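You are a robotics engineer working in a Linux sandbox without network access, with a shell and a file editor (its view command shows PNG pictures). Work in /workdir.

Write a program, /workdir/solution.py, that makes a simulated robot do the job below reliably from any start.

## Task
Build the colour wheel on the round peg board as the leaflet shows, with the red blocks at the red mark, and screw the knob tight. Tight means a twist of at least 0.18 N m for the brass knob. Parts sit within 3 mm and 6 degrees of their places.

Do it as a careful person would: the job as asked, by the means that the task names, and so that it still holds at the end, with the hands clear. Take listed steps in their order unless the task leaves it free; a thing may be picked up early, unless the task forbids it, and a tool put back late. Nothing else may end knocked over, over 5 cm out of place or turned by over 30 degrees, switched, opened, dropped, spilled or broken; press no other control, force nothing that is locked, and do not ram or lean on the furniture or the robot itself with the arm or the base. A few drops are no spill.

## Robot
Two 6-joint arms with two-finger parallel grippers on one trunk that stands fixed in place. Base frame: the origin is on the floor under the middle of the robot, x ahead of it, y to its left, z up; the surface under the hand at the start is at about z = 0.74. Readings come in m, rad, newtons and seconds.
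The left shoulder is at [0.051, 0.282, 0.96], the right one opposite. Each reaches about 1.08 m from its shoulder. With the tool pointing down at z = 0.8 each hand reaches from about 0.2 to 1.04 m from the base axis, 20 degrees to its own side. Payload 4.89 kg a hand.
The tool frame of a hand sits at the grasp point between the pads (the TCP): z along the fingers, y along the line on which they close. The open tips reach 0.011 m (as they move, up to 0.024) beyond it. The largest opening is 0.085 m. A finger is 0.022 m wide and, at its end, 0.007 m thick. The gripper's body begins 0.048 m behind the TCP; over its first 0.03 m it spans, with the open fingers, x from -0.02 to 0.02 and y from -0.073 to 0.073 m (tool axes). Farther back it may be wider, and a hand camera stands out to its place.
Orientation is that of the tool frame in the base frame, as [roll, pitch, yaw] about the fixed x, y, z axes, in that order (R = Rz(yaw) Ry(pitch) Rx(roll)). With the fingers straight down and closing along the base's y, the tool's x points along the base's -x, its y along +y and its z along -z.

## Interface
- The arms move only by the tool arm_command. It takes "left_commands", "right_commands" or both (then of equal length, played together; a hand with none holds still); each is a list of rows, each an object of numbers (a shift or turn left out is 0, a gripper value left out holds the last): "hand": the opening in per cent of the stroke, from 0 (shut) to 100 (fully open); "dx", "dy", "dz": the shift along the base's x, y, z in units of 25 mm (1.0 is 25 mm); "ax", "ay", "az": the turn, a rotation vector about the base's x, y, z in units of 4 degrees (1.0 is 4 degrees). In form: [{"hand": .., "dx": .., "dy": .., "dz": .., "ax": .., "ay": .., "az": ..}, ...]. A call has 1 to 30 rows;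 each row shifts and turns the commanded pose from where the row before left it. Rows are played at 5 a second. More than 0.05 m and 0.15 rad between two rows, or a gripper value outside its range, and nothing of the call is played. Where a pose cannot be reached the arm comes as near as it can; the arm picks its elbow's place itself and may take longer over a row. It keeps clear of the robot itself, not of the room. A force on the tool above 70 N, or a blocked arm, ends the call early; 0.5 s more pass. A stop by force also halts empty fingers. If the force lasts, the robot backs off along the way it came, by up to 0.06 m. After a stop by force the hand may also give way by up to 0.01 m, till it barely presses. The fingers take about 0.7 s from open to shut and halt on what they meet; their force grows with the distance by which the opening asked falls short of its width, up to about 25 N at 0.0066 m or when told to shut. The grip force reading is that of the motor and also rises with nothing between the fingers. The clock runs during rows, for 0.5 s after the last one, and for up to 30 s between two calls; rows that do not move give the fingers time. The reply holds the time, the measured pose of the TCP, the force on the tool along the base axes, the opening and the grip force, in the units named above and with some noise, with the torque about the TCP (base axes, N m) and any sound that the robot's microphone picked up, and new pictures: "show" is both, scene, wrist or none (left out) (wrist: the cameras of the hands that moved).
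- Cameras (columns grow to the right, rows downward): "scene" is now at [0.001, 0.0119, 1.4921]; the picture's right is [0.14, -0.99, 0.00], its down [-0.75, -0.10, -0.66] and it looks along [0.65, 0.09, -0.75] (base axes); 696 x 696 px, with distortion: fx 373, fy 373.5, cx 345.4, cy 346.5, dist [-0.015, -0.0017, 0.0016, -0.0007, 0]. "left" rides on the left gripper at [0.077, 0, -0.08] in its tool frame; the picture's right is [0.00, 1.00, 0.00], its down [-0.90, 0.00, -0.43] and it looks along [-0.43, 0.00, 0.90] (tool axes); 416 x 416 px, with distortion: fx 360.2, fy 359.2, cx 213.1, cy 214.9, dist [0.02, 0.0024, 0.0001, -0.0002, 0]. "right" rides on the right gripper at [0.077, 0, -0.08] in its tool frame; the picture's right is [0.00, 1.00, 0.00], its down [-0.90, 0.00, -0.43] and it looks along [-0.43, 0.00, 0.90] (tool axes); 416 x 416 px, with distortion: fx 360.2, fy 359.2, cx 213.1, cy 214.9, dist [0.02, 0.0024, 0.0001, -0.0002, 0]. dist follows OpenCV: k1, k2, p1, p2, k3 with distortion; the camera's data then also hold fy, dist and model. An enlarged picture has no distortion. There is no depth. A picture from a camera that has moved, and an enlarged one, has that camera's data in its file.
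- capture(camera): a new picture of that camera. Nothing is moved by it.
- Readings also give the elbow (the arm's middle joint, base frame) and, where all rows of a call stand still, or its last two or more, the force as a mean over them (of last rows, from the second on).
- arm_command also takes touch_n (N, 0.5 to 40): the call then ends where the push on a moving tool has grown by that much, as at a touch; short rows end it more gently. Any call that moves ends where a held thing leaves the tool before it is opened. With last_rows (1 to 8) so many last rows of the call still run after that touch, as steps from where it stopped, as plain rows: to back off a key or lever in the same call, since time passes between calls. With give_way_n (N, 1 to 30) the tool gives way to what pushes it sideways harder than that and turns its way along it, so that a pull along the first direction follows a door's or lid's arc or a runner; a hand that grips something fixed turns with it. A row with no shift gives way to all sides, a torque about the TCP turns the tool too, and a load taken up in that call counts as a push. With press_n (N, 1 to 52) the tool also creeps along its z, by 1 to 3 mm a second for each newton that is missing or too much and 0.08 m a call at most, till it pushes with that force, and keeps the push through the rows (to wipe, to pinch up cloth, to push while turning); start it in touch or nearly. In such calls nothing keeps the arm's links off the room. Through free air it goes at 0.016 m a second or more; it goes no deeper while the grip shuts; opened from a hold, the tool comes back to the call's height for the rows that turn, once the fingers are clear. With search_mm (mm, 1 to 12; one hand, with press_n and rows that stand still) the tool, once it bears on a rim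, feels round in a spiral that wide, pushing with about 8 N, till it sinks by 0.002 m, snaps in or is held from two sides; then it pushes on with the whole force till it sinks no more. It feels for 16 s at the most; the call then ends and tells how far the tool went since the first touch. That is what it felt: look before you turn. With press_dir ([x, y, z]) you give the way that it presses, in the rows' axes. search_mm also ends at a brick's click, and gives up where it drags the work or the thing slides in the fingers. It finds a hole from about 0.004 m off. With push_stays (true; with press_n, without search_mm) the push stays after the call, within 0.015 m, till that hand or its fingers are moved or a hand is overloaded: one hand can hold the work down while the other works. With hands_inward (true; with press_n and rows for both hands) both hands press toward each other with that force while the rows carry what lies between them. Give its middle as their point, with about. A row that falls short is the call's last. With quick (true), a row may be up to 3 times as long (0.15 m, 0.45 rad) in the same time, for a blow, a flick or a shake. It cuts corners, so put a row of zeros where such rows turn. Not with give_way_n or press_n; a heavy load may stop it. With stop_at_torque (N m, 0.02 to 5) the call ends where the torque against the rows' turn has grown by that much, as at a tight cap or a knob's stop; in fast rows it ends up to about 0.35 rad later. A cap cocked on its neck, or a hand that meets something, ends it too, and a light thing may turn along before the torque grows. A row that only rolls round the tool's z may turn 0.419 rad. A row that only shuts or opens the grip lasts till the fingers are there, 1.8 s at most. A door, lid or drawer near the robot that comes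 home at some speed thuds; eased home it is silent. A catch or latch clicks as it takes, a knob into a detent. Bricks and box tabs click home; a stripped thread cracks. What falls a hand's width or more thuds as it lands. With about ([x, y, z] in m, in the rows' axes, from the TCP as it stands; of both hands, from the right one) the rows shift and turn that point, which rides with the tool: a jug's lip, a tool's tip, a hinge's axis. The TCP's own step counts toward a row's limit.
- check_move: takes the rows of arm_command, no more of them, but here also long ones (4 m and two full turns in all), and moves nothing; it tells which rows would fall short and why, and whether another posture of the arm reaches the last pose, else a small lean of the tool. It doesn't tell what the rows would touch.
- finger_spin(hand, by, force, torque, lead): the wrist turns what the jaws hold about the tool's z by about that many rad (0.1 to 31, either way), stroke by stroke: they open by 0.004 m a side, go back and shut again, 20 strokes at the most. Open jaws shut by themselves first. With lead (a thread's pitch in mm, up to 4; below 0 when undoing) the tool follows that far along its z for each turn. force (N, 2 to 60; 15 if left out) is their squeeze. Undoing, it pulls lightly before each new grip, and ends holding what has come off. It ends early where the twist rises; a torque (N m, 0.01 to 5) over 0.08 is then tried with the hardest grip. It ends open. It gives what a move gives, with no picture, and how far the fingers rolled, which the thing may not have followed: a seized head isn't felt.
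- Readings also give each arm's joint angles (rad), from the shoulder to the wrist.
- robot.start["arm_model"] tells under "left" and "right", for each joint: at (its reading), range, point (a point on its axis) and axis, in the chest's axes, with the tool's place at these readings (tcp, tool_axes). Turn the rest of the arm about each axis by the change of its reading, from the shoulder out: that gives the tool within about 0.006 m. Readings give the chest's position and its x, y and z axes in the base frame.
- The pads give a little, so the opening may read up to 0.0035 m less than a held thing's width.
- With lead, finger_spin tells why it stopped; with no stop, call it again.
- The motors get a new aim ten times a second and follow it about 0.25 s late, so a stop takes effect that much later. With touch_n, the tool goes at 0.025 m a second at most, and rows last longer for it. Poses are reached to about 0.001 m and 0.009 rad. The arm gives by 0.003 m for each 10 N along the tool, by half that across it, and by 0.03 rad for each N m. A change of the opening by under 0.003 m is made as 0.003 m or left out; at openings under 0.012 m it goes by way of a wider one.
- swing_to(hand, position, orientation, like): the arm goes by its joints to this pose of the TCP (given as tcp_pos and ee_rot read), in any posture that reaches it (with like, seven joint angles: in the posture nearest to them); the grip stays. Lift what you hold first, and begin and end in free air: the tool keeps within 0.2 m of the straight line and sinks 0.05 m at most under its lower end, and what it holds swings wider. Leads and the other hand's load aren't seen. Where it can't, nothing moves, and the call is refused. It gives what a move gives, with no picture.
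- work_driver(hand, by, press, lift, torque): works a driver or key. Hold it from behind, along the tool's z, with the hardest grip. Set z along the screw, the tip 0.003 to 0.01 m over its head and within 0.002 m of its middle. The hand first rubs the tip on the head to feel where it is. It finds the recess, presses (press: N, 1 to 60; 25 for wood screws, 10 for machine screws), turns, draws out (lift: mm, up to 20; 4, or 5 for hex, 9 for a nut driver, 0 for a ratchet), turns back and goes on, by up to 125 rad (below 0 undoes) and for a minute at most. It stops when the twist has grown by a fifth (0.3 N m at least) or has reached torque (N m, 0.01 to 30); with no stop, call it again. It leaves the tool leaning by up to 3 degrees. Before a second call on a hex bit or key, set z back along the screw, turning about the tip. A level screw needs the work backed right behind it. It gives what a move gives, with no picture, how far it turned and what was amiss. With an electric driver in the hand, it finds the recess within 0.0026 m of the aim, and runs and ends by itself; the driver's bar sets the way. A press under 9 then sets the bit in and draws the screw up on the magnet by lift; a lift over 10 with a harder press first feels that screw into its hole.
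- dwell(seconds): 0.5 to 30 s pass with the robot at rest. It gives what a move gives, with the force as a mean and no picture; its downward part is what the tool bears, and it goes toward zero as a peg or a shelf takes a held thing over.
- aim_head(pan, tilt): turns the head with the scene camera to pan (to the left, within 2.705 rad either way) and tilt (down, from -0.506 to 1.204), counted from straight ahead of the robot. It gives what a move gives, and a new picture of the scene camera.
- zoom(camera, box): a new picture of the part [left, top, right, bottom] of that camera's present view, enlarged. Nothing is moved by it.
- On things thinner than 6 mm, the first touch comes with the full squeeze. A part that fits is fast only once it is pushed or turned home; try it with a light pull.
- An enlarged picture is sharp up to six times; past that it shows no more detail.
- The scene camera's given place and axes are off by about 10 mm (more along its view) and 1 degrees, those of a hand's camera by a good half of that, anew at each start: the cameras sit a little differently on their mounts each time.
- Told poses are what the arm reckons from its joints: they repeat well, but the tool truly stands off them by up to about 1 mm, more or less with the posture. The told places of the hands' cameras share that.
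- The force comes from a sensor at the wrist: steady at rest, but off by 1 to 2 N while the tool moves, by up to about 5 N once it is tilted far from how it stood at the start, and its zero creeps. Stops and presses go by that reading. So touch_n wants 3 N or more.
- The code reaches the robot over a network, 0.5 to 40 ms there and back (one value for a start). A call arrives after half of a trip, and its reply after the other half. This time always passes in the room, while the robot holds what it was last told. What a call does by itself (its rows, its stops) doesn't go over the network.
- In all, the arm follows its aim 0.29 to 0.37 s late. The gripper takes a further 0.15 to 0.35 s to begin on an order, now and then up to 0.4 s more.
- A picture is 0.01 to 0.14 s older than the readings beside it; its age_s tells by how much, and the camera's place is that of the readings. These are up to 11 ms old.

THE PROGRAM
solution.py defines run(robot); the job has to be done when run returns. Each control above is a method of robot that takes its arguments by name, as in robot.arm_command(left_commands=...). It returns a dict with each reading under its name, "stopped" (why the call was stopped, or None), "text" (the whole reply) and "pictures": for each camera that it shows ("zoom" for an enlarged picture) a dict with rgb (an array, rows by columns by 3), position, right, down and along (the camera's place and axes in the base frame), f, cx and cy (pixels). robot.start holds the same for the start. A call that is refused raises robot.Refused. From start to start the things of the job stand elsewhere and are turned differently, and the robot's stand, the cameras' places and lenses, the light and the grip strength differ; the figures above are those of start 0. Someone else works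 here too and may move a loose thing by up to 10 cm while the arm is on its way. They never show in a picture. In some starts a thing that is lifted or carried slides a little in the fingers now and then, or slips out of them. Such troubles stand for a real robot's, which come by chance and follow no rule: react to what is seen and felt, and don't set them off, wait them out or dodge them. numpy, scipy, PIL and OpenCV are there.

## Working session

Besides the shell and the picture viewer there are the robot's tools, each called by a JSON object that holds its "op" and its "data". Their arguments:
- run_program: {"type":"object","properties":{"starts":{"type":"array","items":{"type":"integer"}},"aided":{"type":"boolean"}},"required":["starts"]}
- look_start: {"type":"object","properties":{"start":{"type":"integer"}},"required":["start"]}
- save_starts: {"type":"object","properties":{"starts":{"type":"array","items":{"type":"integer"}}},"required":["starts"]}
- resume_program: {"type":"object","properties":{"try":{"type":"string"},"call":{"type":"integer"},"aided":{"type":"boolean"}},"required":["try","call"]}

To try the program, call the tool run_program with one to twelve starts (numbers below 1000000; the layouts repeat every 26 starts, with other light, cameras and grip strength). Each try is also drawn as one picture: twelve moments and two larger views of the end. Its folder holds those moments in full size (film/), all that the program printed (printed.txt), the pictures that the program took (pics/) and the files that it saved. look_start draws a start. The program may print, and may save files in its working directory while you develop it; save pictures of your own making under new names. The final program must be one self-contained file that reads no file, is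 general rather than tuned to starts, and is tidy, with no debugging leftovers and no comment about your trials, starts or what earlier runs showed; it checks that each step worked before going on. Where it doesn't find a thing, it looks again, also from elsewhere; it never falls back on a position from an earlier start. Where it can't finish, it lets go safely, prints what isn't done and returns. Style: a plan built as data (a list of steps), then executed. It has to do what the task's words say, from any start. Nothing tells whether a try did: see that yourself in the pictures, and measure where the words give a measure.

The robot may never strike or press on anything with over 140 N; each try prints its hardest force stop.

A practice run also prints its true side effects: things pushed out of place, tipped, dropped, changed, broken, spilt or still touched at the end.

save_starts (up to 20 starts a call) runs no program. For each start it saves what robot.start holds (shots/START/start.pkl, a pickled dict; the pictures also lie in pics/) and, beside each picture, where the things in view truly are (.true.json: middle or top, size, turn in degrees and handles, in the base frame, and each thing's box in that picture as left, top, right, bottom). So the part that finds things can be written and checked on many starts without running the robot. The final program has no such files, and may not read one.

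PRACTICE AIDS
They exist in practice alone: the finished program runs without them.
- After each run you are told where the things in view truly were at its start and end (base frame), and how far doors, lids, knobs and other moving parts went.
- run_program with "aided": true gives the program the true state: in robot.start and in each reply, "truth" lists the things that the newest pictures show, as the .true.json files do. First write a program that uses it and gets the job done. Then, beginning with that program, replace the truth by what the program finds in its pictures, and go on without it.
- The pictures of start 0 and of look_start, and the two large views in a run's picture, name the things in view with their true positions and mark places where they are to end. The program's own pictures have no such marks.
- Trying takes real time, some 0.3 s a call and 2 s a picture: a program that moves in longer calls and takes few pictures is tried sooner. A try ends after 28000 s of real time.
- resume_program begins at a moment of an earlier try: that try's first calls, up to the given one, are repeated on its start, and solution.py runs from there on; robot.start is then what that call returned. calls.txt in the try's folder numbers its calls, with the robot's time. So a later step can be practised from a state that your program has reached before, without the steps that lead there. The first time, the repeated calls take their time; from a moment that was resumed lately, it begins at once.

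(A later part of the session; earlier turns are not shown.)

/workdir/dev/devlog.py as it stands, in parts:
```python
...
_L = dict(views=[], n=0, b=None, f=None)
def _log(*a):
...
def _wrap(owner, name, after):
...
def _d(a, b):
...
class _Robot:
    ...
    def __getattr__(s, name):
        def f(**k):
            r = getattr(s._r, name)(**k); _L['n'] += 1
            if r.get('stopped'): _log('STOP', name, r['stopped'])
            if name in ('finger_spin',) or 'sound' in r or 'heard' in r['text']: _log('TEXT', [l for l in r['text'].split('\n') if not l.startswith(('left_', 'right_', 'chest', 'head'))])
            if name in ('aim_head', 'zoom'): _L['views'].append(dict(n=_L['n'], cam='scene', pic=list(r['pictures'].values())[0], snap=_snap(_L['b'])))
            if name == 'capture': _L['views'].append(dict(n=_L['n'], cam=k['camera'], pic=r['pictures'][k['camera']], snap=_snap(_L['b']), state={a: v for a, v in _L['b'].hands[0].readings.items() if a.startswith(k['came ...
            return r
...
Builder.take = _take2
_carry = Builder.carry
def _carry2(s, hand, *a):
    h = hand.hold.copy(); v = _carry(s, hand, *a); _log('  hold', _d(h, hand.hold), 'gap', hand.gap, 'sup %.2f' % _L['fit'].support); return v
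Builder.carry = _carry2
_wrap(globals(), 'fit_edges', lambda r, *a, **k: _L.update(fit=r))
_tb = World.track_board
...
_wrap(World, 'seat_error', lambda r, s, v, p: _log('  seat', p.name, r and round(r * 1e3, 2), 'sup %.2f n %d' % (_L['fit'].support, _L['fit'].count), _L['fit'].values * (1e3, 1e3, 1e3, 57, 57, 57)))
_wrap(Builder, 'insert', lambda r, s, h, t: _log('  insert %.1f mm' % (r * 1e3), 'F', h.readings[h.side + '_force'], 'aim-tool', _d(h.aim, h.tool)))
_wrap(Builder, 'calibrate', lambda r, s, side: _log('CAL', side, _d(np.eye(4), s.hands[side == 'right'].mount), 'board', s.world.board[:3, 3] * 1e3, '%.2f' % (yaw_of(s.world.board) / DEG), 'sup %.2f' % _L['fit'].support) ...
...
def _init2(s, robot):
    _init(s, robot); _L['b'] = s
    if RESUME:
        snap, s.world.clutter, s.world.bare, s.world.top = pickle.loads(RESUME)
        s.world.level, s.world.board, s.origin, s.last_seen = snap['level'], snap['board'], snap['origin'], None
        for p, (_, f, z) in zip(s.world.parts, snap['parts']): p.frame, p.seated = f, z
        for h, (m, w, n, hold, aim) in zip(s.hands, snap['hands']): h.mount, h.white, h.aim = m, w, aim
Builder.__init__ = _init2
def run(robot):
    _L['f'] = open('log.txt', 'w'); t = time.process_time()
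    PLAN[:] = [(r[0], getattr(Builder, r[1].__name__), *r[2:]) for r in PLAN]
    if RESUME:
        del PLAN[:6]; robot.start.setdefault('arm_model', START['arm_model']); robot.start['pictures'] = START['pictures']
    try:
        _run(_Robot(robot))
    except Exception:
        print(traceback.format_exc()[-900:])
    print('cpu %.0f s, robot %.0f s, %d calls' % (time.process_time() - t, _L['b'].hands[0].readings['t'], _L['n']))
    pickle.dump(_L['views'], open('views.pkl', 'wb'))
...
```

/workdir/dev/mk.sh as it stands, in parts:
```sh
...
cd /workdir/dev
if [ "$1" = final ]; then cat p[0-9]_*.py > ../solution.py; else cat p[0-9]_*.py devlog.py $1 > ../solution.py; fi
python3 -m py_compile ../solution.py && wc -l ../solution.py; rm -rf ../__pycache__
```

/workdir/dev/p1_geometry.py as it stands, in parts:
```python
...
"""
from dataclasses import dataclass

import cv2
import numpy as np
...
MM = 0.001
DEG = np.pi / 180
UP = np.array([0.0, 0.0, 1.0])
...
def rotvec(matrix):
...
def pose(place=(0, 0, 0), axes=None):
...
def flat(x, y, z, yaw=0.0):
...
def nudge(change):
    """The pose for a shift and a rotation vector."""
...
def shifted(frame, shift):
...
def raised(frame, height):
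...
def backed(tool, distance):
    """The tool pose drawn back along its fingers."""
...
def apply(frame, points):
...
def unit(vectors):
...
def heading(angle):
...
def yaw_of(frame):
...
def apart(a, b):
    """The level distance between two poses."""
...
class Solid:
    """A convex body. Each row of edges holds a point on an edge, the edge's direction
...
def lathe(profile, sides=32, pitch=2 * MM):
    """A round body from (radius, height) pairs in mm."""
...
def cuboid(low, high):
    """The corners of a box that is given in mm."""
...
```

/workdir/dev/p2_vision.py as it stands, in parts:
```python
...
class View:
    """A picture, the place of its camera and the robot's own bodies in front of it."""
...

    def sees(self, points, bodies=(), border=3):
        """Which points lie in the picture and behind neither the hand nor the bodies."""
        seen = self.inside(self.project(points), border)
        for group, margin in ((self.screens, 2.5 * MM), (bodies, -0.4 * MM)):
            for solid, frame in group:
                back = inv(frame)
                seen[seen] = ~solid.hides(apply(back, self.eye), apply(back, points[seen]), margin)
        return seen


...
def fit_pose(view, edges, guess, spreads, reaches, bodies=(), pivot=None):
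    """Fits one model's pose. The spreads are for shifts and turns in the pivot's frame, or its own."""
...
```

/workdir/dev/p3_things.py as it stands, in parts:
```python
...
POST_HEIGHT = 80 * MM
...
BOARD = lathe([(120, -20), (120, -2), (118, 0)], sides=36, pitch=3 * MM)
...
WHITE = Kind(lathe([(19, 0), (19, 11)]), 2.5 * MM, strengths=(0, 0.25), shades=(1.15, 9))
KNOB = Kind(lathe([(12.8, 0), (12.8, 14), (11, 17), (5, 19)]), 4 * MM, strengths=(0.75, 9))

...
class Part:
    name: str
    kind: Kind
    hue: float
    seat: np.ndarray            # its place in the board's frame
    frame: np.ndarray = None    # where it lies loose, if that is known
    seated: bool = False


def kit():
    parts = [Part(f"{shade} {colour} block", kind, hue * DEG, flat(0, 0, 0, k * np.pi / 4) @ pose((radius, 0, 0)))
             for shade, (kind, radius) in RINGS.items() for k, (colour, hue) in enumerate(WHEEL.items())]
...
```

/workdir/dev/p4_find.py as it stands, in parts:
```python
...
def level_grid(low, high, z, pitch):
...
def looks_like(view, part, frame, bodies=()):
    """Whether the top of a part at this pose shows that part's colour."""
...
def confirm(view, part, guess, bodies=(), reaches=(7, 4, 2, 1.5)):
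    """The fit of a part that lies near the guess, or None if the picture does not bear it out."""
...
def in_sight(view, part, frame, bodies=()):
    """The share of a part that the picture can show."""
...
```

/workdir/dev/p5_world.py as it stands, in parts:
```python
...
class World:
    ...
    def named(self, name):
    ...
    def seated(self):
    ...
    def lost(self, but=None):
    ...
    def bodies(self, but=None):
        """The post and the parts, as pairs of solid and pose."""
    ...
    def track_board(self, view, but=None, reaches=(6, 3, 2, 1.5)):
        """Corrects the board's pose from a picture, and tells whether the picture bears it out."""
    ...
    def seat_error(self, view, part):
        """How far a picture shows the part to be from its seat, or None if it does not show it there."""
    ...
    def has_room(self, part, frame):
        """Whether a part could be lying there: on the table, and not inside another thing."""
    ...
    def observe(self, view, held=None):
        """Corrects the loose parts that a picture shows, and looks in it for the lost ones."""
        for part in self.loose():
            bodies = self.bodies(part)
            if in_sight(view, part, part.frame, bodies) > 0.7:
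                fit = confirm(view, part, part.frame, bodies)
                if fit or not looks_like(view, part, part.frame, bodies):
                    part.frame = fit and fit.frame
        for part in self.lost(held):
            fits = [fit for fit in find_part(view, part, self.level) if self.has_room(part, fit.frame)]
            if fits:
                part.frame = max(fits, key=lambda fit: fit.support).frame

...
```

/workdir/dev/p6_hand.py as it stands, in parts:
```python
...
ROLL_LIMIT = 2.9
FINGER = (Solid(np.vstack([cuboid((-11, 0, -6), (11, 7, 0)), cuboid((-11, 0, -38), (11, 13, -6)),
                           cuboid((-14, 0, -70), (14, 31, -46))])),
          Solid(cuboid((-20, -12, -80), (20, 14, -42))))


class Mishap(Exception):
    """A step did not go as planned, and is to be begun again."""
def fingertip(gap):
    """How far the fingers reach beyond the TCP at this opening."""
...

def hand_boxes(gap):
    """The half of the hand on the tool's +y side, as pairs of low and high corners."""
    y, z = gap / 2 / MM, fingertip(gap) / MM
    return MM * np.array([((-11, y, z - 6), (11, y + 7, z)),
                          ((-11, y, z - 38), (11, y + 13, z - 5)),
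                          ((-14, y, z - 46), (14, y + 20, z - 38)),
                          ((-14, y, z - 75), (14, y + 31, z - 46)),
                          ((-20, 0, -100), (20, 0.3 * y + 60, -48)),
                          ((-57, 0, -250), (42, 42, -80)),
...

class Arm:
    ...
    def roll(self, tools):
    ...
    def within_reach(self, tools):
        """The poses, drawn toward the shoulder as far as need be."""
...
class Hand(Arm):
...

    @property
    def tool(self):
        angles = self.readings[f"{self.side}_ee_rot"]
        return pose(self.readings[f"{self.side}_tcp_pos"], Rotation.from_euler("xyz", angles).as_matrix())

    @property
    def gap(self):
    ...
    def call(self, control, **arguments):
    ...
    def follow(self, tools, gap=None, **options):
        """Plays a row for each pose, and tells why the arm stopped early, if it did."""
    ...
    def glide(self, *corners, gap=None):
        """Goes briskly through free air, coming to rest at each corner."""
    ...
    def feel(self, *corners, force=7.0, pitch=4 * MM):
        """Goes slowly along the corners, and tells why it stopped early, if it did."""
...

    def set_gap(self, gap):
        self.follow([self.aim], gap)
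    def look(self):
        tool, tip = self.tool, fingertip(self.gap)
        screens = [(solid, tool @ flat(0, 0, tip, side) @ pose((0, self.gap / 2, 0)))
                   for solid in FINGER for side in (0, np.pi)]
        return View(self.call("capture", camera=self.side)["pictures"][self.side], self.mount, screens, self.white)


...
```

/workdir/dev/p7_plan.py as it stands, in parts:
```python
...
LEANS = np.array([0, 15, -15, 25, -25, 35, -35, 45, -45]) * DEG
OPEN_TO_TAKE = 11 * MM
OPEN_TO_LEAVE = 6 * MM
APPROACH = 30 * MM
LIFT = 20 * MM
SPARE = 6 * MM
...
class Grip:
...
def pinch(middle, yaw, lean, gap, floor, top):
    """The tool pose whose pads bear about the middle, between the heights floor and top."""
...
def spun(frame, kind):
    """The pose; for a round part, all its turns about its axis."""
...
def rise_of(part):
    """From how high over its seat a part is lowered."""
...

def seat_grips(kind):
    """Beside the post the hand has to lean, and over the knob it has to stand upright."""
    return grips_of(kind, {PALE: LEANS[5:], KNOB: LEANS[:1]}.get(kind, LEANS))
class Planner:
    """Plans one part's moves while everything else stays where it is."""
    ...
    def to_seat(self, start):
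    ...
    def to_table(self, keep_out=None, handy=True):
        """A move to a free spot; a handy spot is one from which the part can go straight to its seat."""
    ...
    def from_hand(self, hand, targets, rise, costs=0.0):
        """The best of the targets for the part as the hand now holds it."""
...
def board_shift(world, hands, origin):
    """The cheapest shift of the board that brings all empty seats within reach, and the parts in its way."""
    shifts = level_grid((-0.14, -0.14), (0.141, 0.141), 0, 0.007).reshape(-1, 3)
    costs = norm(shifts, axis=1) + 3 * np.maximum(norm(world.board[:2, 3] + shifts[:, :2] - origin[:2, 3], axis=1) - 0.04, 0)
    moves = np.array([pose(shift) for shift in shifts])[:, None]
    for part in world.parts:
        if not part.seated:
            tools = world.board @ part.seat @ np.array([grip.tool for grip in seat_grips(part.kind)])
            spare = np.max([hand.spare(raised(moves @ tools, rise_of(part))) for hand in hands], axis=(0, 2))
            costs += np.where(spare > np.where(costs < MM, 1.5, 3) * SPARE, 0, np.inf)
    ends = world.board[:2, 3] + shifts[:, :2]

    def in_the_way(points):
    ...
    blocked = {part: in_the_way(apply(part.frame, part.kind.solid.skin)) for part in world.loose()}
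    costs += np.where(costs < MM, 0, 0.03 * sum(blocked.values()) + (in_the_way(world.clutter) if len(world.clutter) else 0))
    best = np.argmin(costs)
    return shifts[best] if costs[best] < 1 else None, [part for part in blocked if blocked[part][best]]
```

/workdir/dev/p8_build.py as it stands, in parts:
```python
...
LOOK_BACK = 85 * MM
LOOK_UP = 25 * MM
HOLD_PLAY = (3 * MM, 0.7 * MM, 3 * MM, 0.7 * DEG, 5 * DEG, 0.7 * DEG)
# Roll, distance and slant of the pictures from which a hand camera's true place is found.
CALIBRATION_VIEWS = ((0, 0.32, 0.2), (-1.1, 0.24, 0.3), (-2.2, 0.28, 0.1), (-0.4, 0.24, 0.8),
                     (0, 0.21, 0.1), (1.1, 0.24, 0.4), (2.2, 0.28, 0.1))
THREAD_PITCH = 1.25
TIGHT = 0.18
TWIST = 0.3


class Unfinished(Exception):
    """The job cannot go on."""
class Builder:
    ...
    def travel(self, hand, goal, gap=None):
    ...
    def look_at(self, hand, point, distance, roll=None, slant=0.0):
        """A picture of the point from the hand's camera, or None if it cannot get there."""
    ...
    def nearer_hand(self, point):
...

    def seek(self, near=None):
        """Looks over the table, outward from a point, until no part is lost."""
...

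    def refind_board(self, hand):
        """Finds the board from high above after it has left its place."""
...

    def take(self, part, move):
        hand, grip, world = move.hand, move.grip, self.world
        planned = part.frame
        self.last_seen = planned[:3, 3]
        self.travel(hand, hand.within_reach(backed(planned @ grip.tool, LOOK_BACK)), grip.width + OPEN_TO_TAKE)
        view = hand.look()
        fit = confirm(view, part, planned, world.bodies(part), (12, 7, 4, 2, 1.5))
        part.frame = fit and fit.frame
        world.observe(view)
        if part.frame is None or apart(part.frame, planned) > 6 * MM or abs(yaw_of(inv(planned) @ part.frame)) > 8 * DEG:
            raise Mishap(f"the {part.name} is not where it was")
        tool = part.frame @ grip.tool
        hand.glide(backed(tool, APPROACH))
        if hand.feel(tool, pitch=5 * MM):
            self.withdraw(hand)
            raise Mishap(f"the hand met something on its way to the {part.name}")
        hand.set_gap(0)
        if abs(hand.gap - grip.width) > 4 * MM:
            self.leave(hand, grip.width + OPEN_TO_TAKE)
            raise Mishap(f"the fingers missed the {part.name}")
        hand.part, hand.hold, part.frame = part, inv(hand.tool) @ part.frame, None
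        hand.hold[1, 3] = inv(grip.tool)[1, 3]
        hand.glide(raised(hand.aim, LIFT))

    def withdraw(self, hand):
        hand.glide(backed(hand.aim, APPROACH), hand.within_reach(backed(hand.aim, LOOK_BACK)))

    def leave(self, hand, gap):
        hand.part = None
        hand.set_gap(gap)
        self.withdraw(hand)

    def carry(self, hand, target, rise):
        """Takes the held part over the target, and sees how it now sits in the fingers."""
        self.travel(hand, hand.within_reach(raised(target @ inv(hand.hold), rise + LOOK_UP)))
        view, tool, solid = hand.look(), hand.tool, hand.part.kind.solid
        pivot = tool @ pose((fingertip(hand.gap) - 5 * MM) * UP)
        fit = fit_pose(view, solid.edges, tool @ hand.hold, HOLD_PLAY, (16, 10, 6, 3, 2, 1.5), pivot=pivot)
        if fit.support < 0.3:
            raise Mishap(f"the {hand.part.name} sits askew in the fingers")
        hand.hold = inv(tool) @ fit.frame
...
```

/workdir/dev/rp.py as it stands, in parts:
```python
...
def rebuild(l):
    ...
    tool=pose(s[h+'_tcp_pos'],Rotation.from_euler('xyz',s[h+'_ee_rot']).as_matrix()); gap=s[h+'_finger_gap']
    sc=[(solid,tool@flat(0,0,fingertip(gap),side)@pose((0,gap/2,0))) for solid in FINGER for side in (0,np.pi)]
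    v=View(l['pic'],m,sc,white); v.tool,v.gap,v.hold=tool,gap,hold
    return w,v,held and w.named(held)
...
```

View /workdir/pics/m.png

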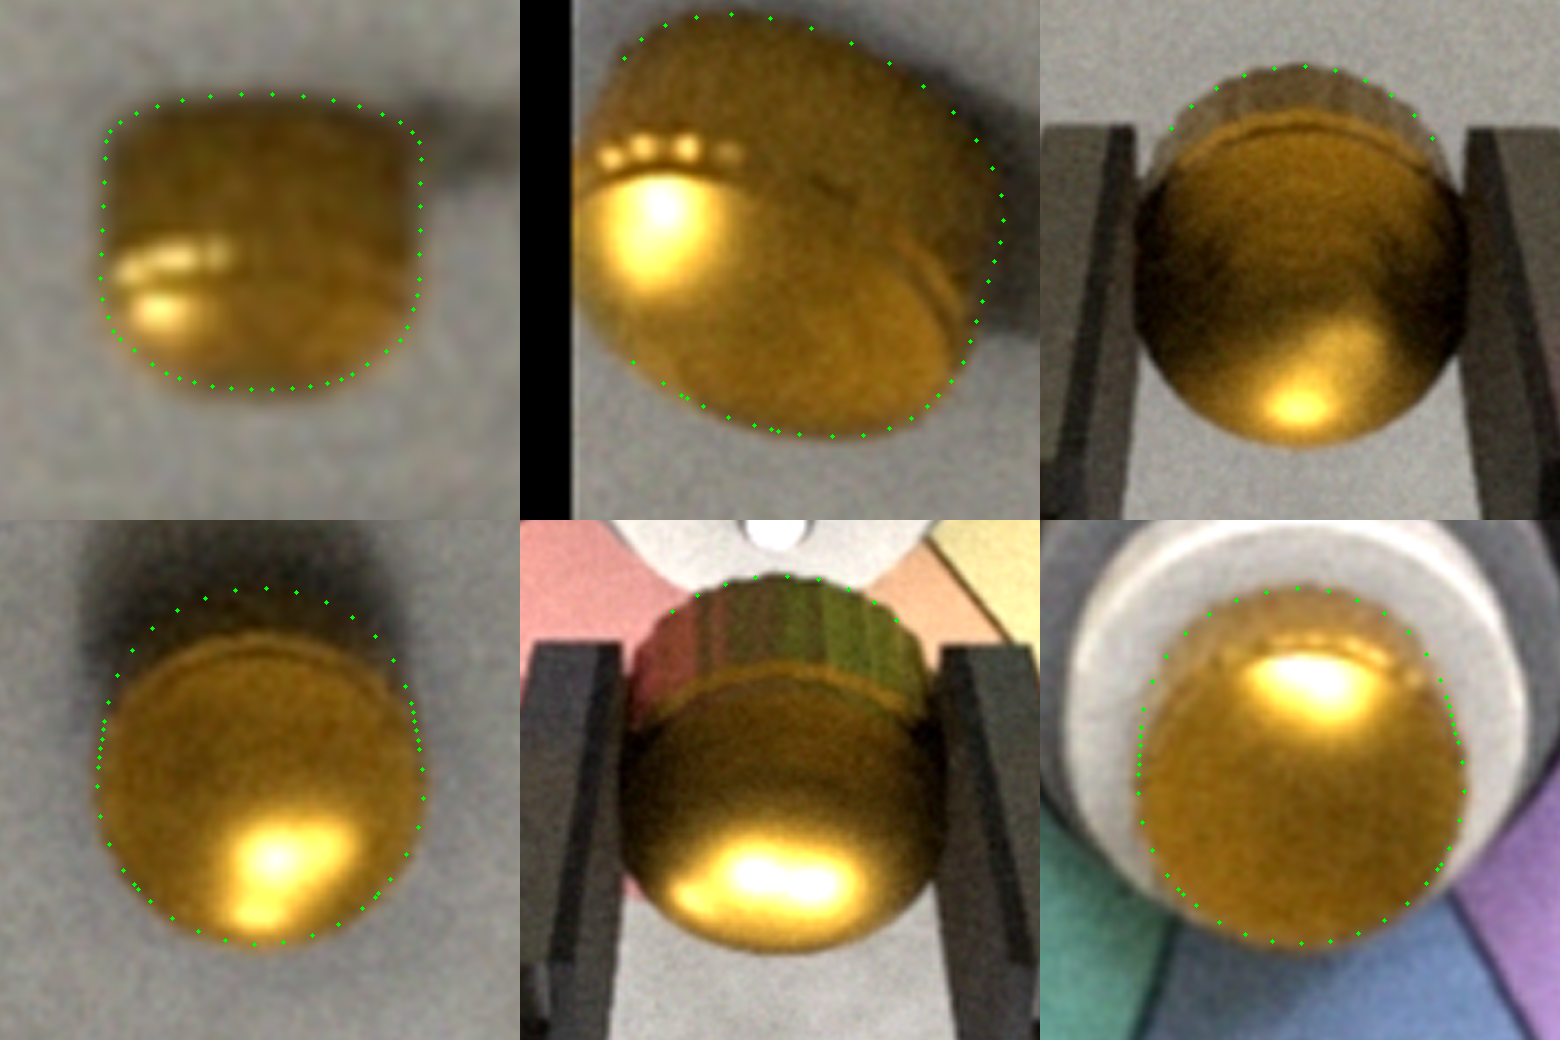

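```bash
cd /workdir/dev; python3 - <<'EOF'
import re
def sub(f,a,b,n=1):
    s=open(f).read(); assert a in s,(f,a); open(f,'w').write(s.replace(a,b) if n==0 else s.replace(a,b,n))
sub('p3_things.py',"lathe([(12.8, 0), (12.8, 14), (11, 17), (5, 19)])","lathe([(12.8, 0), (12.8, 12), (11.8, 15.3), (8.5, 18.2), (3.5, 19.8)], sides=48)")
sub('p3_things.py',"    seated: bool = False\n","    last_seen: np.ndarray = None\n    seated: bool = False\n")
sub('p6_hand.py','''FINGER = (Solid(np.vstack([cuboid((-11, 0, -6), (11, 7, 0)), cuboid((-11, 0, -38), (11, 13, -6)),
                           cuboid((-14, 0, -70), (14, 31, -46))])),
          Solid(cuboid((-20, -12, -80), (20, 14, -42))))
''','''FINGER = Solid(np.vstack([cuboid((-11, 0, -6), (11, 7, 0)), cuboid((-11, 0, -38), (11, 13, -6)),
                          cuboid((-14, 0, -70), (14, 31, -46))]))
KNUCKLE = Solid(cuboid((-20, 30, -80), (20, 56, -42)))
''')
sub('p6_hand.py','''def hand_boxes(gap):''','''def fingers(tool, gap):
    """The bodies that stand in front of a hand's camera."""
    return [(solid, tool @ flat(0, 0, fingertip(gap), side) @ pose((0, offset, 0)))
            for solid, offset in ((FINGER, gap / 2), (KNUCKLE, 0)) for side in (0, np.pi)]


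def hand_boxes(gap):''')
sub('p6_hand.py','''        tool, tip = self.tool, fingertip(self.gap)
        screens = [(solid, tool @ flat(0, 0, tip, side) @ pose((0, self.gap / 2, 0)))
                   for solid in FINGER for side in (0, np.pi)]
        return View(self.call("capture", camera=self.side)["pictures"][self.side], self.mount, screens, self.white)
''','''        picture = self.call("capture", camera=self.side)["pictures"][self.side]
        return View(picture, self.mount, fingers(self.tool, self.gap), self.white)
''')
sub('p6_hand.py','''    def set_gap(self, gap):''','''    def search(self):
        """Feels round in a spiral, pressing down, till what is held sinks in."""
        self.follow([self.aim] * 2, press_n=9, search_mm=3, press_dir=[0, 0, -1])
        self.aim = self.tool

    def set_gap(self, gap):''')
sub('p6_hand.py','''    @property
    def load(self):''','''    @property
    def twist(self):
        return self.readings[f"{self.side}_torque"][2]

    @property
    def load(self):''')
sub('rp.py',"    sc=[(solid,tool@flat(0,0,fingertip(gap),side)@pose((0,gap/2,0))) for solid in FINGER for side in (0,np.pi)]\n","    sc=fingers(tool,gap)\n")
sub('p5_world.py','''            if in_sight(view, part, part.frame, bodies) > 0.7:
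                fit = confirm(view, part, part.frame, bodies)
                if fit or not looks_like(view, part, part.frame, bodies):
                    part.frame = fit and fit.frame
''','''            if view.faces(part.frame[:3, 3]) and in_sight(view, part, part.frame, bodies) > 0.7:
                fit = confirm(view, part, part.frame, bodies)
                if fit:
                    part.frame = fit.frame
                elif not looks_like(view, part, part.frame, bodies):
                    part.lose(part.frame)
''')
sub('p5_world.py',"if self.has_room(part, fit.frame)]","\n                    if view.faces(fit.frame[:3, 3]) and self.has_room(part, fit.frame)]")
sub('p5_world.py',"self.level) \n","self.level)\n")
sub('p3_things.py',"    seated: bool = False\n",'''    seated: bool = False

    def lose(self, frame):
        self.frame, self.last_seen, self.seated = None, frame[:3, 3], False
''')
sub('p2_vision.py','''    def sees(self, points''','''    def faces(self, point):
        """Whether the camera is near enough to the point, and high enough over it, to judge it."""
        return norm(self.eye - point) < 0.45 and unit(self.eye - point)[2] > 0.65

    def sees(self, points''')
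s=open('p8_build.py').read()
a=s.index("    def seek(self, near=None):"); b=s.index("    def refind_board(")
s=s[:a]+'''    def seek(self, parts, near):
        """Looks over the table, outward from a point, until these parts are found."""
        world = self.world
        y = world.board[1, 3]
        grid = level_grid((0.67, y - 0.57), (1.06, y + 0.58), world.level, 0.19).reshape(-1, 3)
        grid = [point for point in grid if norm(world.bare - point, axis=1).min() < 0.07]
        grid.sort(key=lambda point: norm((point - near) * (0.6, 1, 0)))
        for distance, slant in ((0.33, 0.2), (0.26, 0.5)):
            for point in [near] * (len(parts) == 1) + grid:
                if all(part.frame is not None for part in parts):
                    return
                view = self.look_at(self.nearer_hand(point), point, distance, slant=slant)
                if view:
                    world.observe(view)

    def survey(self):
        self.seek(self.world.lost(), np.array([0.6, 1.0, 0]))

'''+s[b:]
a=s.index("    def take(self, part, move):")
s=s[:a]+'''    def take(self, part, move):
        hand, grip, world = move.hand, move.grip, self.world
        planned = part.frame
        self.travel(hand, hand.within_reach(backed(planned @ grip.tool, LOOK_BACK)), grip.width + OPEN_TO_TAKE)
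        view = hand.look()
        fit = confirm(view, part, planned, world.bodies(part), (12, 7, 4, 2, 1.5))
        if fit:
            part.frame = fit.frame
        else:
            part.lose(planned)
        world.observe(view)
        if part.frame is None or apart(part.frame, planned) > 6 * MM or abs(yaw_of(inv(planned) @ part.frame)) > 8 * DEG:
            raise Mishap(f"the {part.name} is not where it was")
        tool = part.frame @ grip.tool
        hand.glide(backed(tool, APPROACH))
        if hand.feel(tool, pitch=5 * MM):
            self.withdraw(hand)
            raise Mishap(f"the hand met something on its way to the {part.name}")
        hand.set_gap(0)
        if abs(hand.gap - grip.width) > 4 * MM:
            self.leave(hand, grip.width + OPEN_TO_TAKE)
            raise Mishap(f"the fingers missed the {part.name}")
        hand.part, hand.hold, part.frame = part, inv(hand.tool) @ part.frame, None
        hand.hold[1, 3] = inv(grip.tool)[1, 3]
        hand.glide(raised(hand.aim, LIFT))

    def withdraw(self, hand):
        hand.glide(backed(hand.aim, APPROACH), hand.within_reach(backed(hand.aim, LOOK_BACK)))

    def leave(self, hand, gap):
        hand.part = None
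        hand.set_gap(gap)
        self.withdraw(hand)

    def see_hold(self, hand):
        """Takes a picture, and sees in it how the part now sits in the fingers."""
        view, tool, solid = hand.look(), hand.tool, hand.part.kind.solid
        frame = find_held(view, solid, tool @ hand.hold, tool @ pose((fingertip(hand.gap) - 5 * MM) * UP))
        if frame is None:
            raise Mishap(f"the {hand.part.name} sits askew in the fingers")
        hand.hold = inv(tool) @ frame
        view.screens.append((solid, frame))
        return view

    def carry(self, hand, target, rise):
        self.travel(hand, hand.within_reach(raised(target @ inv(hand.hold), rise + LOOK_UP)))
        return self.see_hold(hand)

    def set_down(self, hand, target):
        part = hand.part
        self.carry(hand, target, LIFT)
        tool = target @ inv(hand.hold)
        hand.glide(raised(tool, 10 * MM))
        hand.feel(tool, pitch=2.5 * MM)
        part.frame = target
        self.leave(hand, hand.gap + OPEN_TO_LEAVE)
        self.world.observe(hand.look())

    def over_seat(self, hand):
        """The pose in its seat to which the held part can go."""
        part, margin = hand.part, 2.5 * MM
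        seats = spun(raised(self.world.board @ part.seat, margin), part.kind)
        move = Planner(self.world, self.hands, part).from_hand(hand, seats, rise_of(part) - 2 * margin)
        if move is None:
            raise Mishap(f"the {part.name} cannot go to its seat as it is held")
        return raised(move.target, -margin)

    def insert(self, hand, target):
        """Lowers the held part toward its seat, and tells whether it went in."""
        part, rise = hand.part, rise_of(hand.part)
        view = self.carry(hand, target, rise)
        if not self.world.track_board(view, but=part):
            self.refind_board(hand)
            return False
        target = self.over_seat(hand)
        tool = target @ inv(hand.hold)
        aside = np.zeros(3) if part.kind.is_round else 2 * MM * target[:3, 0]
        neck = raised(tool, rise - 3 * MM if part.kind.is_round else part.kind.floor + 1.5 * MM)
        hand.glide(shifted(raised(tool, rise), aside))
        hand.feel(shifted(neck, aside), neck, tool, force=10, pitch=3.5 * MM)
        home = tool[2, 3] + (THREAD_START if part.kind is KNOB else 0) + 3 * MM
        if hand.tool[2, 3] > home:
            hand.search()
        if hand.tool[2, 3] > home:
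            hand.glide(raised(hand.aim, rise + tool[2, 3] - hand.aim[2, 3]))
            return False
        return True

    def put_in(self, hand, target):
        part = hand.part
        for _ in range(3):
            if self.insert(hand, target):
                break
            target = self.over_seat(hand)
        else:
            raise Mishap(f"the {part.name} does not go in")
        if part.kind is KNOB:
            self.screw_down(hand)
        part.seated = True
        self.leave(hand, part.kind.width + OPEN_TO_LEAVE)
        view = hand.look()
        self.world.track_board(view, but=part)
        error = self.world.seat_error(view, part)
        if error is None or error > 3.5 * MM:
            print(f"the {part.name} does not look seated")

    def screw_down(self, hand):
        hand.part = None
        for _ in range(8):
            reply = hand.call("finger_spin", hand=hand.side, by=31, force=12, torque=0.07, lead=THREAD_PITCH)
            hand.aim = hand.tool
            if reply["stopped"] and self.tighten(hand) >= 1.1 * TIGHT:
                return
        raise Unfinished("the knob does not get tight")

    def tighten(self, hand):
        """Turns the knob slowly with the hardest grip, and tells the greatest twist that it took."""
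        hand.glide(hand.aim @ flat(0, 0, 0, -1.5 - hand.roll(hand.aim)))
        rest = hand.twist
        hand.set_gap(0)
        most = 0.0
        for _ in range(30):
            hand.follow([hand.aim @ flat(0, 0, 0, 3 * DEG)])
            most = max(most, hand.twist - rest)
            if most > 1.4 * TIGHT:
                break
        hand.set_gap(KNOB.width + OPEN_TO_TAKE)
        return most

    def draw_board(self):
        """Draws the board by its post to where the arms reach all of its empty seats."""
        world = self.world
        for _ in range(6):
            shift, in_the_way = board_shift(world, self.hands, self.origin)
            if shift is None:
                raise Unfinished("the board is out of reach")
            if not shift.any():
                return
            if in_the_way:
                planner = Planner(world, self.hands, in_the_way[0])
                swept = apply(shifted(world.board, shift), BOARD.skin)
                self.relay(in_the_way[0], planner.to_table(swept) or planner.to_table(swept, handy=False))
            else:
                self.pull_post(shift)

    def pull_post(self, shift):
        world = self.world
        move = to_post(world, self.hands, shift)
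        if move is None:
            raise Unfinished("no hand can get at the post")
        hand, grip = move.hand, move.grip
        self.travel(hand, hand.within_reach(backed(world.board @ grip.tool, LOOK_BACK)), grip.width + 2 * OPEN_TO_TAKE)
        if not world.track_board(hand.look()):
            return self.refind_board(hand)
        tool = world.board @ grip.tool
        hand.glide(backed(tool, APPROACH))
        if not hand.feel(tool, pitch=5 * MM):
            hand.set_gap(0)
            hand.feel(shifted(tool, shift), force=25, pitch=4 * MM)
            world.board = shifted(world.board, (hand.tool - tool)[:3, 3] * (1, 1, 0))
        self.leave(hand, grip.width + 2 * OPEN_TO_TAKE)
        if not world.track_board(hand.look(), reaches=(10, 6, 3, 2, 1.5)):
            self.refind_board(hand)

    def relay(self, part, move):
        if move is None:
            raise Unfinished(f"no hand can get at the {part.name}")
        self.take(part, move)
        self.set_down(move.hand, move.target)

    def empty_hands(self):
        for hand in self.hands:
            if hand.part and hand.gap < 5 * MM:
                hand.part.lose(flat(*hand.tool[:2, 3], self.world.level))
                hand.part = None
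            if hand.part:
                planner = Planner(self.world, self.hands, hand.part)
                spots, costs = planner.spots(hand.tool)
                move = planner.from_hand(hand, spots, LIFT, costs)
                self.set_down(hand, move.target)

    def fit(self, name):
        world = self.world
        part = world.named(name)
        self.empty_hands()
        for _ in range(4):
            self.draw_board()
            if part.frame is None:
                self.seek([part], world.board[:3, 3] if part.last_seen is None else part.last_seen)
            if part.frame is None:
                raise Unfinished(f"the {name} is not to be found")
            planner = Planner(world, self.hands, part)
            move = planner.to_seat(part.frame)
            if move:
                self.take(part, move)
                return self.put_in(move.hand, move.target)
            self.relay(part, planner.to_table() or planner.to_table(handy=False))
        raise Unfinished(f"the {name} cannot be brought to its seat")


PLAN = [
    ("find the board", Builder.locate_board),
    ("chart the table", Builder.chart_table),
    ("calibrate the left camera", Builder.calibrate, "left"),
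    ("calibrate the right camera", Builder.calibrate, "right"),
    ("find the parts", Builder.survey),
    ("chart the table around the parts", Builder.chart_table),
    *((f"fit the {part.name}", Builder.fit, part.name) for part in kit()),
    ("stand clear", Builder.stand_clear),
]
'''+s[s.index("\n\ndef run(robot):"):]
s=s.replace("HOLD_PLAY = (3 * MM, 0.7 * MM, 3 * MM, 0.7 * DEG, 5 * DEG, 0.7 * DEG)\n","").replace("TWIST = 0.3\n","").replace("THREAD_PITCH = 1.25\n","THREAD_PITCH = 1.25\nTHREAD_START = 8 * MM\n")
open('p8_build.py','w').write(s)
open('p4_find.py','a').write('''

def find_held(view, solid, guess, pinch_point):
    """The pose of a body that may have slid and swung between the pads, or None."""
    steady = fit_pose(view, solid.edges, guess, (3 * MM, 0.5 * MM, 2 * MM, 0.3 * DEG, 0.5 * DEG, 0.3 * DEG),
                      (10, 6, 3, 2, 1.5), pivot=pinch_point)
    if steady.support > 0.85:
        return steady.frame
    starts = [pinch_point @ nudge((x * MM, 0, z * MM, 0, swing * DEG, 0)) @ inv(pinch_point) @ guess
              for x in (0, -6, 6) for z in (0, 6) for swing in (0, -12, 12, -25, 25)]
    fits = [fit_pose(view, solid.edges, start, (3 * MM, 0.5 * MM, 3 * MM, 0.5 * DEG, 6 * DEG, 0.5 * DEG),
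                     (10, 6, 3, 2, 1.5), pivot=pinch_point) for start in starts]
    best = max(fits, key=lambda fit: fit.support - 0.3 * norm(rotvec(inv(guess) @ fit.frame)))
    best = best if best.support > steady.support + 0.15 else steady
    return best.frame if best.support > 0.45 else None
''')
open('p7_plan.py','a').write('''

def to_post(world, hands, shift):
    """A move that grips the post, over all that is on it, and shifts the board by it."""
    stack = [part.seat[2, 3] + part.kind.height for part in world.seated()]
    floor = max([45 * MM, *stack]) + 3 * MM
    grips = [Grip(pinch(np.zeros(3), yaw, lean, 8 * MM, floor, POST_HEIGHT), 8 * MM, abs(lean) + abs(np.cross(heading(yaw), unit(shift))[2]))
             for yaw in np.arange(0, 360, 15) * DEG for lean in LEANS[:5]]
    return Planner(world, hands, None).best(world.board, shifted(world.board, shift)[None], grips, LIFT)
''')
sub('p7_plan.py','''    shifts = level_grid((-0.14, -0.14), (0.141, 0.141), 0, 0.007).reshape(-1, 3)
    costs = norm(shifts, axis=1) + 3 * np.maximum(norm(world.board[:2, 3] + shifts[:, :2] - origin[:2, 3], axis=1) - 0.04, 0)
    moves = np.array([pose(shift) for shift in shifts])[:, None]
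    for part in world.parts:
        if not part.seated:
            tools = world.board @ part.seat @ np.array([grip.tool for grip in seat_grips(part.kind)])
            spare = np.max([hand.spare(raised(moves @ tools, rise_of(part))) for hand in hands], axis=(0, 2))
            costs += np.where(spare > np.where(costs < MM, 1.5, 3) * SPARE, 0, np.inf)
    ends = world.board[:2, 3] + shifts[:, :2]
''','''    works = [raised(world.board @ part.seat @ np.array([grip.tool for grip in seat_grips(part.kind)]), rise_of(part))
             for part in world.parts if not part.seated]

    def spare(shifts):
        moves = np.array([pose(shift) for shift in shifts])[:, None]
        return np.min([np.max([hand.spare(moves @ tools) for hand in hands], axis=(0, 2)) for tools in works], axis=0)

    if spare([np.zeros(3)]) > 1.3 * SPARE:
        return np.zeros(3), []
    shifts = level_grid((-0.14, -0.14), (0.141, 0.141), 0, 0.007).reshape(-1, 3)
    ends = world.board[:2, 3] + shifts[:, :2]
    costs = norm(shifts, axis=1) + 3 * np.maximum(norm(ends - origin[:2, 3], axis=1) - 0.04, 0)
    costs[spare(shifts) < 3 * SPARE] = np.inf
''')
sub('p7_plan.py',"    costs += np.where(costs < MM, 0, 0.03 * sum(blocked.values()) + (in_the_way(world.clutter) if len(world.clutter) else 0))\n","    costs += 0.03 * sum(blocked.values()) + (in_the_way(world.clutter) if len(world.clutter) else 0)\n")
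sub('p7_plan.py',"def seat_grips(kind):","@cache\ndef seat_grips(kind):")
sub('p1_geometry.py',"from dataclasses import dataclass\n","from dataclasses import dataclass\nfrom functools import cache\n")
sub('devlog.py','''_carry = Builder.carry
def _carry2(s, hand, *a):
    h = hand.hold.copy(); v = _carry(s, hand, *a); _log('  hold', _d(h, hand.hold), 'gap', hand.gap, 'sup %.2f' % _L['fit'].support); return v
Builder.carry = _carry2
''','''_hold = Builder.see_hold
def _hold2(s, hand, *a):
    h = hand.hold.copy(); v = _hold(s, hand, *a); f = fit_pose(View(_L['views'][-1]['pic'], hand.mount, fingers(hand.tool, hand.gap)), hand.part.kind.solid.edges, hand.tool @ hand.hold, [1e-5] * 6, (1.5,))
    _log('  hold', _d(h, hand.hold), 'gap', hand.gap, 'sup %.2f' % f.support); return v
Builder.see_hold = _hold2
_wrap(Builder, 'tighten', lambda r, s, h: _log('  twist', r, h.tool[:3, 3] * 1e3))
_wrap(Builder, 'pull_post', lambda r, s, sh: _log('PULLED', sh * 1e3, s.world.board[:3, 3] * 1e3))
''')
sub('devlog.py',"_log('  insert %.1f mm' % (r * 1e3), 'F'","_log('  insert', r, '%.1f mm' % (((h.tool @ h.hold)[2, 3] - t[2, 3]) * 1e3), 'F'")
sub('devlog.py',"_log('STOP', name, r['stopped'])","_log('STOP', name, r['stopped'][:110].replace('the force on the tool changed by as much as was asked; the commanded pose now lies o', 'touch'), [r[k[:-9] + '_tcp_pos'] for k in k if k.endswith('_commands')])")
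sub('devlog.py',"            if name in ('finger_spin',) or 'sound' in r or 'heard' in r['text']: _log('TEXT', [l for l in r['text'].split('\\n') if not l.startswith(('left_', 'right_', 'chest', 'head'))])",
"            x = [l for l in r['text'].split('\\n') if not l.startswith(('left', 'right', 'chest', 'head', 't:', 'stopped in'))]\n            if x and name not in ('capture', 'zoom', 'aim_head'): _log('TEXT', x)")
sub('devlog.py',"s.world.level, s.world.board, s.origin, s.last_seen = snap['level'], snap['board'], snap['origin'], None","s.world.level, s.world.board, s.origin = snap['level'], snap['board'], snap['origin']")
sub('devlog.py',"def run(robot):\n","import builtins\ndef print(*a): builtins.print(*[str(x)[:230] if 'Traceback' not in str(x) else x for x in a]); _log('PRINT', *a)\ndef run(robot):\n")
EOF
./mk.sh; python3 b6.py 0 3 10; python3 b10.py 008 404 | tail -4
```

```text
1576 ../solution.py
start 0 shift [0. 0. 0.]  0.1s
   dred:l+15 dora:l+15 dyel:l+15 dgre:l+15 dtea:l+15 dblu:l+15 dpur:l+15 dpin:l-15 pred:r-15*(0.93,-0.12)>r+35 pora:r+35(0.80,-0.02)>l+35 pyel:l-35 pgre:r+35 ptea:l+35 pblu:l+35 ppur:l-35
start 3 shift [-28.   0.   0.] [] 1.3s
   dred:l+15 dora:l-15 dyel:l+25 dgre:l+25 dtea:l+35 dblu:l-15 dpur:l-15 dpin:l-15 pred:r+25*(0.93,-0.17)>r+35 pora:r-25*(0.74,-0.14)>l-35 pyel:r+35 pgre:r+35 ptea:l+35 pblu:l+35 ppur:r+0(0.87,-0.08)>l-35
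start 10 shift [0. 0. 0.]  0.0s
   dred:l+15 dora:l+15 dyel:l-15 dgre:l+15 dtea:l+15 dblu:l+15 dpur:l+15 dpin:l+15 pred:NOHANDYFAIL pora:r+35 pyel:l-35 pgre:r+35 ptea:r-35 pblu:l+35 ppur:l-15(0.83,-0.05)>r+35Traceback (most recent call last):
  File "/workdir/dev/b10.py", line 8, in <module>
    for play in ((3*MM,.5*MM,1*MM,.3*DEG,.3*DEG,.3*DEG),HOLD_PLAY):
                                                        ^^^^^^^^^
NameError: name 'HOLD_PLAY' is not defined. Did you mean: 'BOARD_PLAY'?
```

{"op": "run_program", "data": {"starts": [1,2,3,4]}}

```text
start 1: the program ran to its end; ended at 854 s after 475 calls; force stops 0; side effects: none; picture: runs/013_start1/film.png
truly, at the start (base frame, m): round peg board middle [0.852, 0.175, 0.79], turned -93.0 degrees; deep red block middle [0.653, 0.365, 0.749], turned -4.0 degrees; deep orange block middle [0.858, 0.42, 0.749], turned -88.0 degrees; deep yellow block middle [1.045, 0.53, 0.749], turned -7.0 degrees; deep green block middle [0.773, 0.372, 0.749], turned -164.0 degrees; deep teal block middle [0.85, 0.52, 0.749], turned 91.0 degrees; deep blue block middle [0.661, 0.465, 0.749], turned -116.0 degrees; deep purple block middle [0.755, 0.493, 0.749], turned -89.0 degrees; deep pink block middle [0.956, 0.401, 0.749], turned -179.0 degrees; pale red block middle [0.992, -0.111, 0.755], turned 70.0 degrees; pale orange block middle [0.94, -0.033, 0.755], turned -103.0 degrees; pale yellow block middle [0.638, -0.044, 0.755], turned 160.0 degrees; pale green block middle [0.731, -0.098, 0.755], turned -129.0 degrees; pale teal block middle [0.776, -0.025, 0.755], turned 91.0 degrees; pale blue block middle [0.718, -0.003, 0.755], turned 69.0 degrees; pale purple block middle [0.851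, -0.001, 0.755], turned 12.0 degrees
truly, at the end (base frame, m): round peg board middle [0.852, 0.175, 0.79], turned -94.0 degrees; deep red block middle [0.77, 0.181, 0.769], turned 86.0 degrees; deep orange block middle [0.79, 0.121, 0.769], turned 131.0 degrees; deep yellow block middle [0.846, 0.093, 0.769], turned 177.0 degrees; deep green block middle [0.906, 0.113, 0.769], turned -139.0 degrees; deep teal block middle [0.934, 0.17, 0.769], turned -94.0 degrees; deep blue block middle [0.913, 0.229, 0.769], turned -49.0 degrees; deep purple block middle [0.857, 0.257, 0.769], turned -4.0 degrees; deep pink block middle [0.798, 0.237, 0.769], turned 39.0 degrees; pale red block middle [0.805, 0.178, 0.775], turned 86.0 degrees; pale orange block middle [0.817, 0.144, 0.775], turned 131.0 degrees; pale yellow block middle [0.849, 0.129, 0.775], turned 176.0 degrees; pale green block middle [0.882, 0.14, 0.775], turned -139.0 degrees; pale teal block middle [0.898, 0.172, 0.775], turned -94.0 degrees; pale blue block middle [0.887, 0.206, 0.775], turned -49.0 degrees; pale purple block middle [0.854, 0.221, 0.775], turned -4.0 degrees
the deep blue block does not look seated
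fit the pale pink block: stopped in row 3 (right hand): the held thing left the tool; the commanded pose is now the measured one
fit the white disc: the fingers missed the white disc
fit the white disc: the white disc is not where it was
The wheel is built and the knob is tight.
cpu 25 s, robot 854 s, 475 calls

start 2: the program ran to its end; ended at 704 s after 374 calls; force stops 0; side effects: none; picture: runs/013_start2/film.png
truly, at the start (base frame, m): round peg board middle [0.839, 0.011, 0.79], turned -90.0 degrees; deep red block middle [0.657, 0.091, 0.749], turned -62.0 degrees; deep orange block middle [0.738, 0.209, 0.749], turned 21.0 degrees; deep yellow block middle [1.038, 0.324, 0.749], turned 144.0 degrees; deep green block middle [0.819, 0.22, 0.749], turned -93.0 degrees; deep teal block middle [0.85, 0.362, 0.749], turned -62.0 degrees; deep blue block middle [0.644, 0.283, 0.749], turned 173.0 degrees; deep purple block middle [0.75, 0.338, 0.749], turned -62.0 degrees; deep pink block middle [1.012, 0.22, 0.749], turned -139.0 degrees; pale red block middle [0.899, -0.303, 0.755], turned 123.0 degrees; pale orange block middle [0.942, -0.223, 0.755], turned 46.0 degrees; pale yellow block middle [0.631, -0.263, 0.755], turned 8.0 degrees; pale green block middle [0.696, -0.164, 0.755], turned -95.0 degrees; pale teal block middle [0.75, -0.194, 0.755], turned -97.0 degrees; pale blue block middle [0.655, -0.011, 0.755], turned -114.0 degrees; pale purple block middle [0.876, -0.179, 0.755], turned -91.0 degrees
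truly, at the end (base frame, m): round peg board middle [0.839, 0.011, 0.79], turned -90.0 degrees; deep red block middle [0.758, 0.011, 0.769], turned 90.0 degrees; deep orange block middle [0.781, -0.046, 0.769], turned 135.0 degrees; deep yellow block middle [0.839, -0.07, 0.769], turned 180.0 degrees; deep green block middle [0.897, -0.047, 0.769], turned -135.0 degrees; deep teal block middle [0.921, 0.011, 0.769], turned -90.0 degrees; deep blue block middle [0.898, 0.069, 0.769], turned -46.0 degrees; deep purple block middle [0.84, 0.093, 0.769], turned -1.0 degrees; deep pink block middle [0.782, 0.07, 0.769], turned 44.0 degrees; pale red block middle [0.793, 0.011, 0.775], turned 90.0 degrees; pale orange block middle [0.806, -0.021, 0.775], turned 134.0 degrees; pale yellow block middle [0.839, -0.035, 0.775], turned 179.0 degrees; pale green block middle [0.872, -0.021, 0.775], turned -135.0 degrees; pale teal block middle [0.886, 0.011, 0.775], turned -90.0 degrees; pale blue block middle [0.872, 0.044, 0.775], turned -45.0 degrees; pale purple block middle [0.84, 0.057, 0.775], turned -1.0 degrees
The wheel is built and the knob is tight.
cpu 18 s, robot 704 s, 374 calls

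start 3: the program ran to its end; ended at 271 s after 211 calls; force stops 0; side effects: none; picture: runs/013_start3/film.png
truly, at the start (base frame, m): round peg board middle [0.907, 0.13, 0.79], turned -90.0 degrees; deep red block middle [0.7, 0.159, 0.749], turned 48.0 degrees; deep orange block middle [0.806, 0.316, 0.749], turned -99.0 degrees; deep yellow block middle [0.978, 0.477, 0.749], turned -107.0 degrees; deep green block middle [0.867, 0.322, 0.749], turned -85.0 degrees; deep teal block middle [0.898, 0.469, 0.749], turned -64.0 degrees; deep blue block middle [0.721, 0.369, 0.749], turned 34.0 degrees; deep purple block middle [0.791, 0.48, 0.749], turned -100.0 degrees; deep pink block middle [0.999, 0.345, 0.749], turned -5.0 degrees; pale red block middle [1.012, -0.153, 0.755], turned 97.0 degrees; pale orange block middle [0.967, -0.085, 0.755], turned -88.0 degrees; pale yellow block middle [0.661, -0.057, 0.755], turned -50.0 degrees; pale green block middle [0.825, -0.173, 0.755], turned -111.0 degrees; pale teal block middle [0.792, -0.074, 0.755], turned -79.0 degrees; pale blue block middle [0.725, 0.077, 0.755], turned -165.0 degrees; pale purple block middle [0.876, -0.091, 0.755], turned -107.0 degrees
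truly, at the end (base frame, m): round peg board middle [0.876, 0.131, 0.79], turned -90.0 degrees; deep red block middle [0.795, 0.131, 0.769], turned 90.0 degrees; deep orange block middle [0.818, 0.073, 0.769], turned 134.0 degrees; deep yellow block middle [0.877, 0.049, 0.769], turned 180.0 degrees; deep green block middle [0.935, 0.073, 0.769], turned -136.0 degrees; deep teal block middle [0.959, 0.13, 0.769], turned -90.0 degrees; deep blue block middle [0.934, 0.189, 0.769], turned -45.0 degrees; deep purple block middle [0.876, 0.212, 0.769], turned 0.0 degrees; deep pink block middle [0.818, 0.189, 0.769], turned 45.0 degrees; pale red block middle [1.012, -0.153, 0.755], turned 97.0 degrees; pale orange block middle [0.967, -0.085, 0.755], turned -88.0 degrees; pale yellow block middle [0.661, -0.057, 0.755], turned -50.0 degrees; pale green block middle [0.825, -0.173, 0.755], turned -111.0 degrees; pale teal block middle [0.792, -0.074, 0.755], turned -79.0 degrees; pale blue block middle [0.725, 0.077, 0.755], turned -165.0 degrees; pale purple block middle [0.876, -0.091, 0.755], turned -107.0 degrees
Stopped, no hand can get at the pale red block. Not done: fit the pale red block; fit the pale orange block; fit the pale yellow block; fit the pale green block; fit the pale teal block; fit the pale blue block; fit the pale purpl
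cpu 15 s, robot 271 s, 211 calls

start 4: the program ran to its end; ended at 281 s after 225 calls; force stops 0; side effects: none; picture: runs/013_start4/film.png
truly, at the start (base frame, m): round peg board middle [0.877, 0.063, 0.79], turned -90.0 degrees; deep red block middle [0.694, 0.172, 0.749], turned -24.0 degrees; deep orange block middle [0.701, 0.272, 0.749], turned -65.0 degrees; deep yellow block middle [1.019, 0.358, 0.749], turned 2.0 degrees; deep green block middle [0.805, 0.267, 0.749], turned -89.0 degrees; deep teal block middle [0.884, 0.36, 0.749], turned -77.0 degrees; deep blue block middle [0.689, 0.405, 0.749], turned -133.0 degrees; deep purple block middle [0.807, 0.374, 0.749], turned -105.0 degrees; deep pink block middle [0.926, 0.259, 0.749], turned -27.0 degrees; pale red block middle [1.012, -0.209, 0.755], turned 137.0 degrees; pale orange block middle [0.989, -0.117, 0.755], turned 123.0 degrees; pale yellow block middle [0.725, -0.173, 0.755], turned 0.0 degrees; pale green block middle [0.815, -0.232, 0.755], turned -43.0 degrees; pale teal block middle [0.814, -0.099, 0.755], turned 94.0 degrees; pale blue block middle [0.725, -0.115, 0.755], turned -88.0 degrees; pale purple block middle [0.915, -0.132, 0.755], turned 3.0 degrees
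truly, at the end (base frame, m): round peg board middle [0.877, 0.063, 0.79], turned -90.0 degrees; deep red block middle [0.795, 0.063, 0.769], turned 90.0 degrees; deep orange block middle [0.819, 0.005, 0.769], turned 135.0 degrees; deep yellow block middle [0.878, -0.019, 0.769], turned -180.0 degrees; deep green block middle [0.936, 0.006, 0.769], turned -135.0 degrees; deep teal block middle [0.928, 0.218, 0.76], turned -92.0 degrees; deep blue block middle [0.689, 0.405, 0.749], turned -133.0 degrees; deep purple block middle [0.807, 0.374, 0.749], turned -105.0 degrees; deep pink block middle [0.926, 0.26, 0.749], turned -26.0 degrees; pale red block middle [1.012, -0.209, 0.755], turned 137.0 degrees; pale orange block middle [0.989, -0.117, 0.755], turned 123.0 degrees; pale yellow block middle [0.725, -0.173, 0.755], turned 0.0 degrees; pale green block middle [0.815, -0.232, 0.755], turned -43.0 degrees; pale teal block middle [0.814, -0.099, 0.755], turned 94.0 degrees; pale blue block middle [0.725, -0.115, 0.755], turned -88.0 degrees; pale purple block middle [0.915, -0.132, 0.755], turned 3.0 degrees
fit the deep teal block: stopped in row 7 (left hand): the held thing left the tool; the commanded pose is now the measured one
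Stopped, the deep teal block is not to be found. Not done: fit the deep teal block; fit the deep blue block; fit the deep purple block; fit the deep pink block; fit the pale red block; fit the pale orange block; fit the pale yello
cpu 13 s, robot 281 s, 225 calls
```

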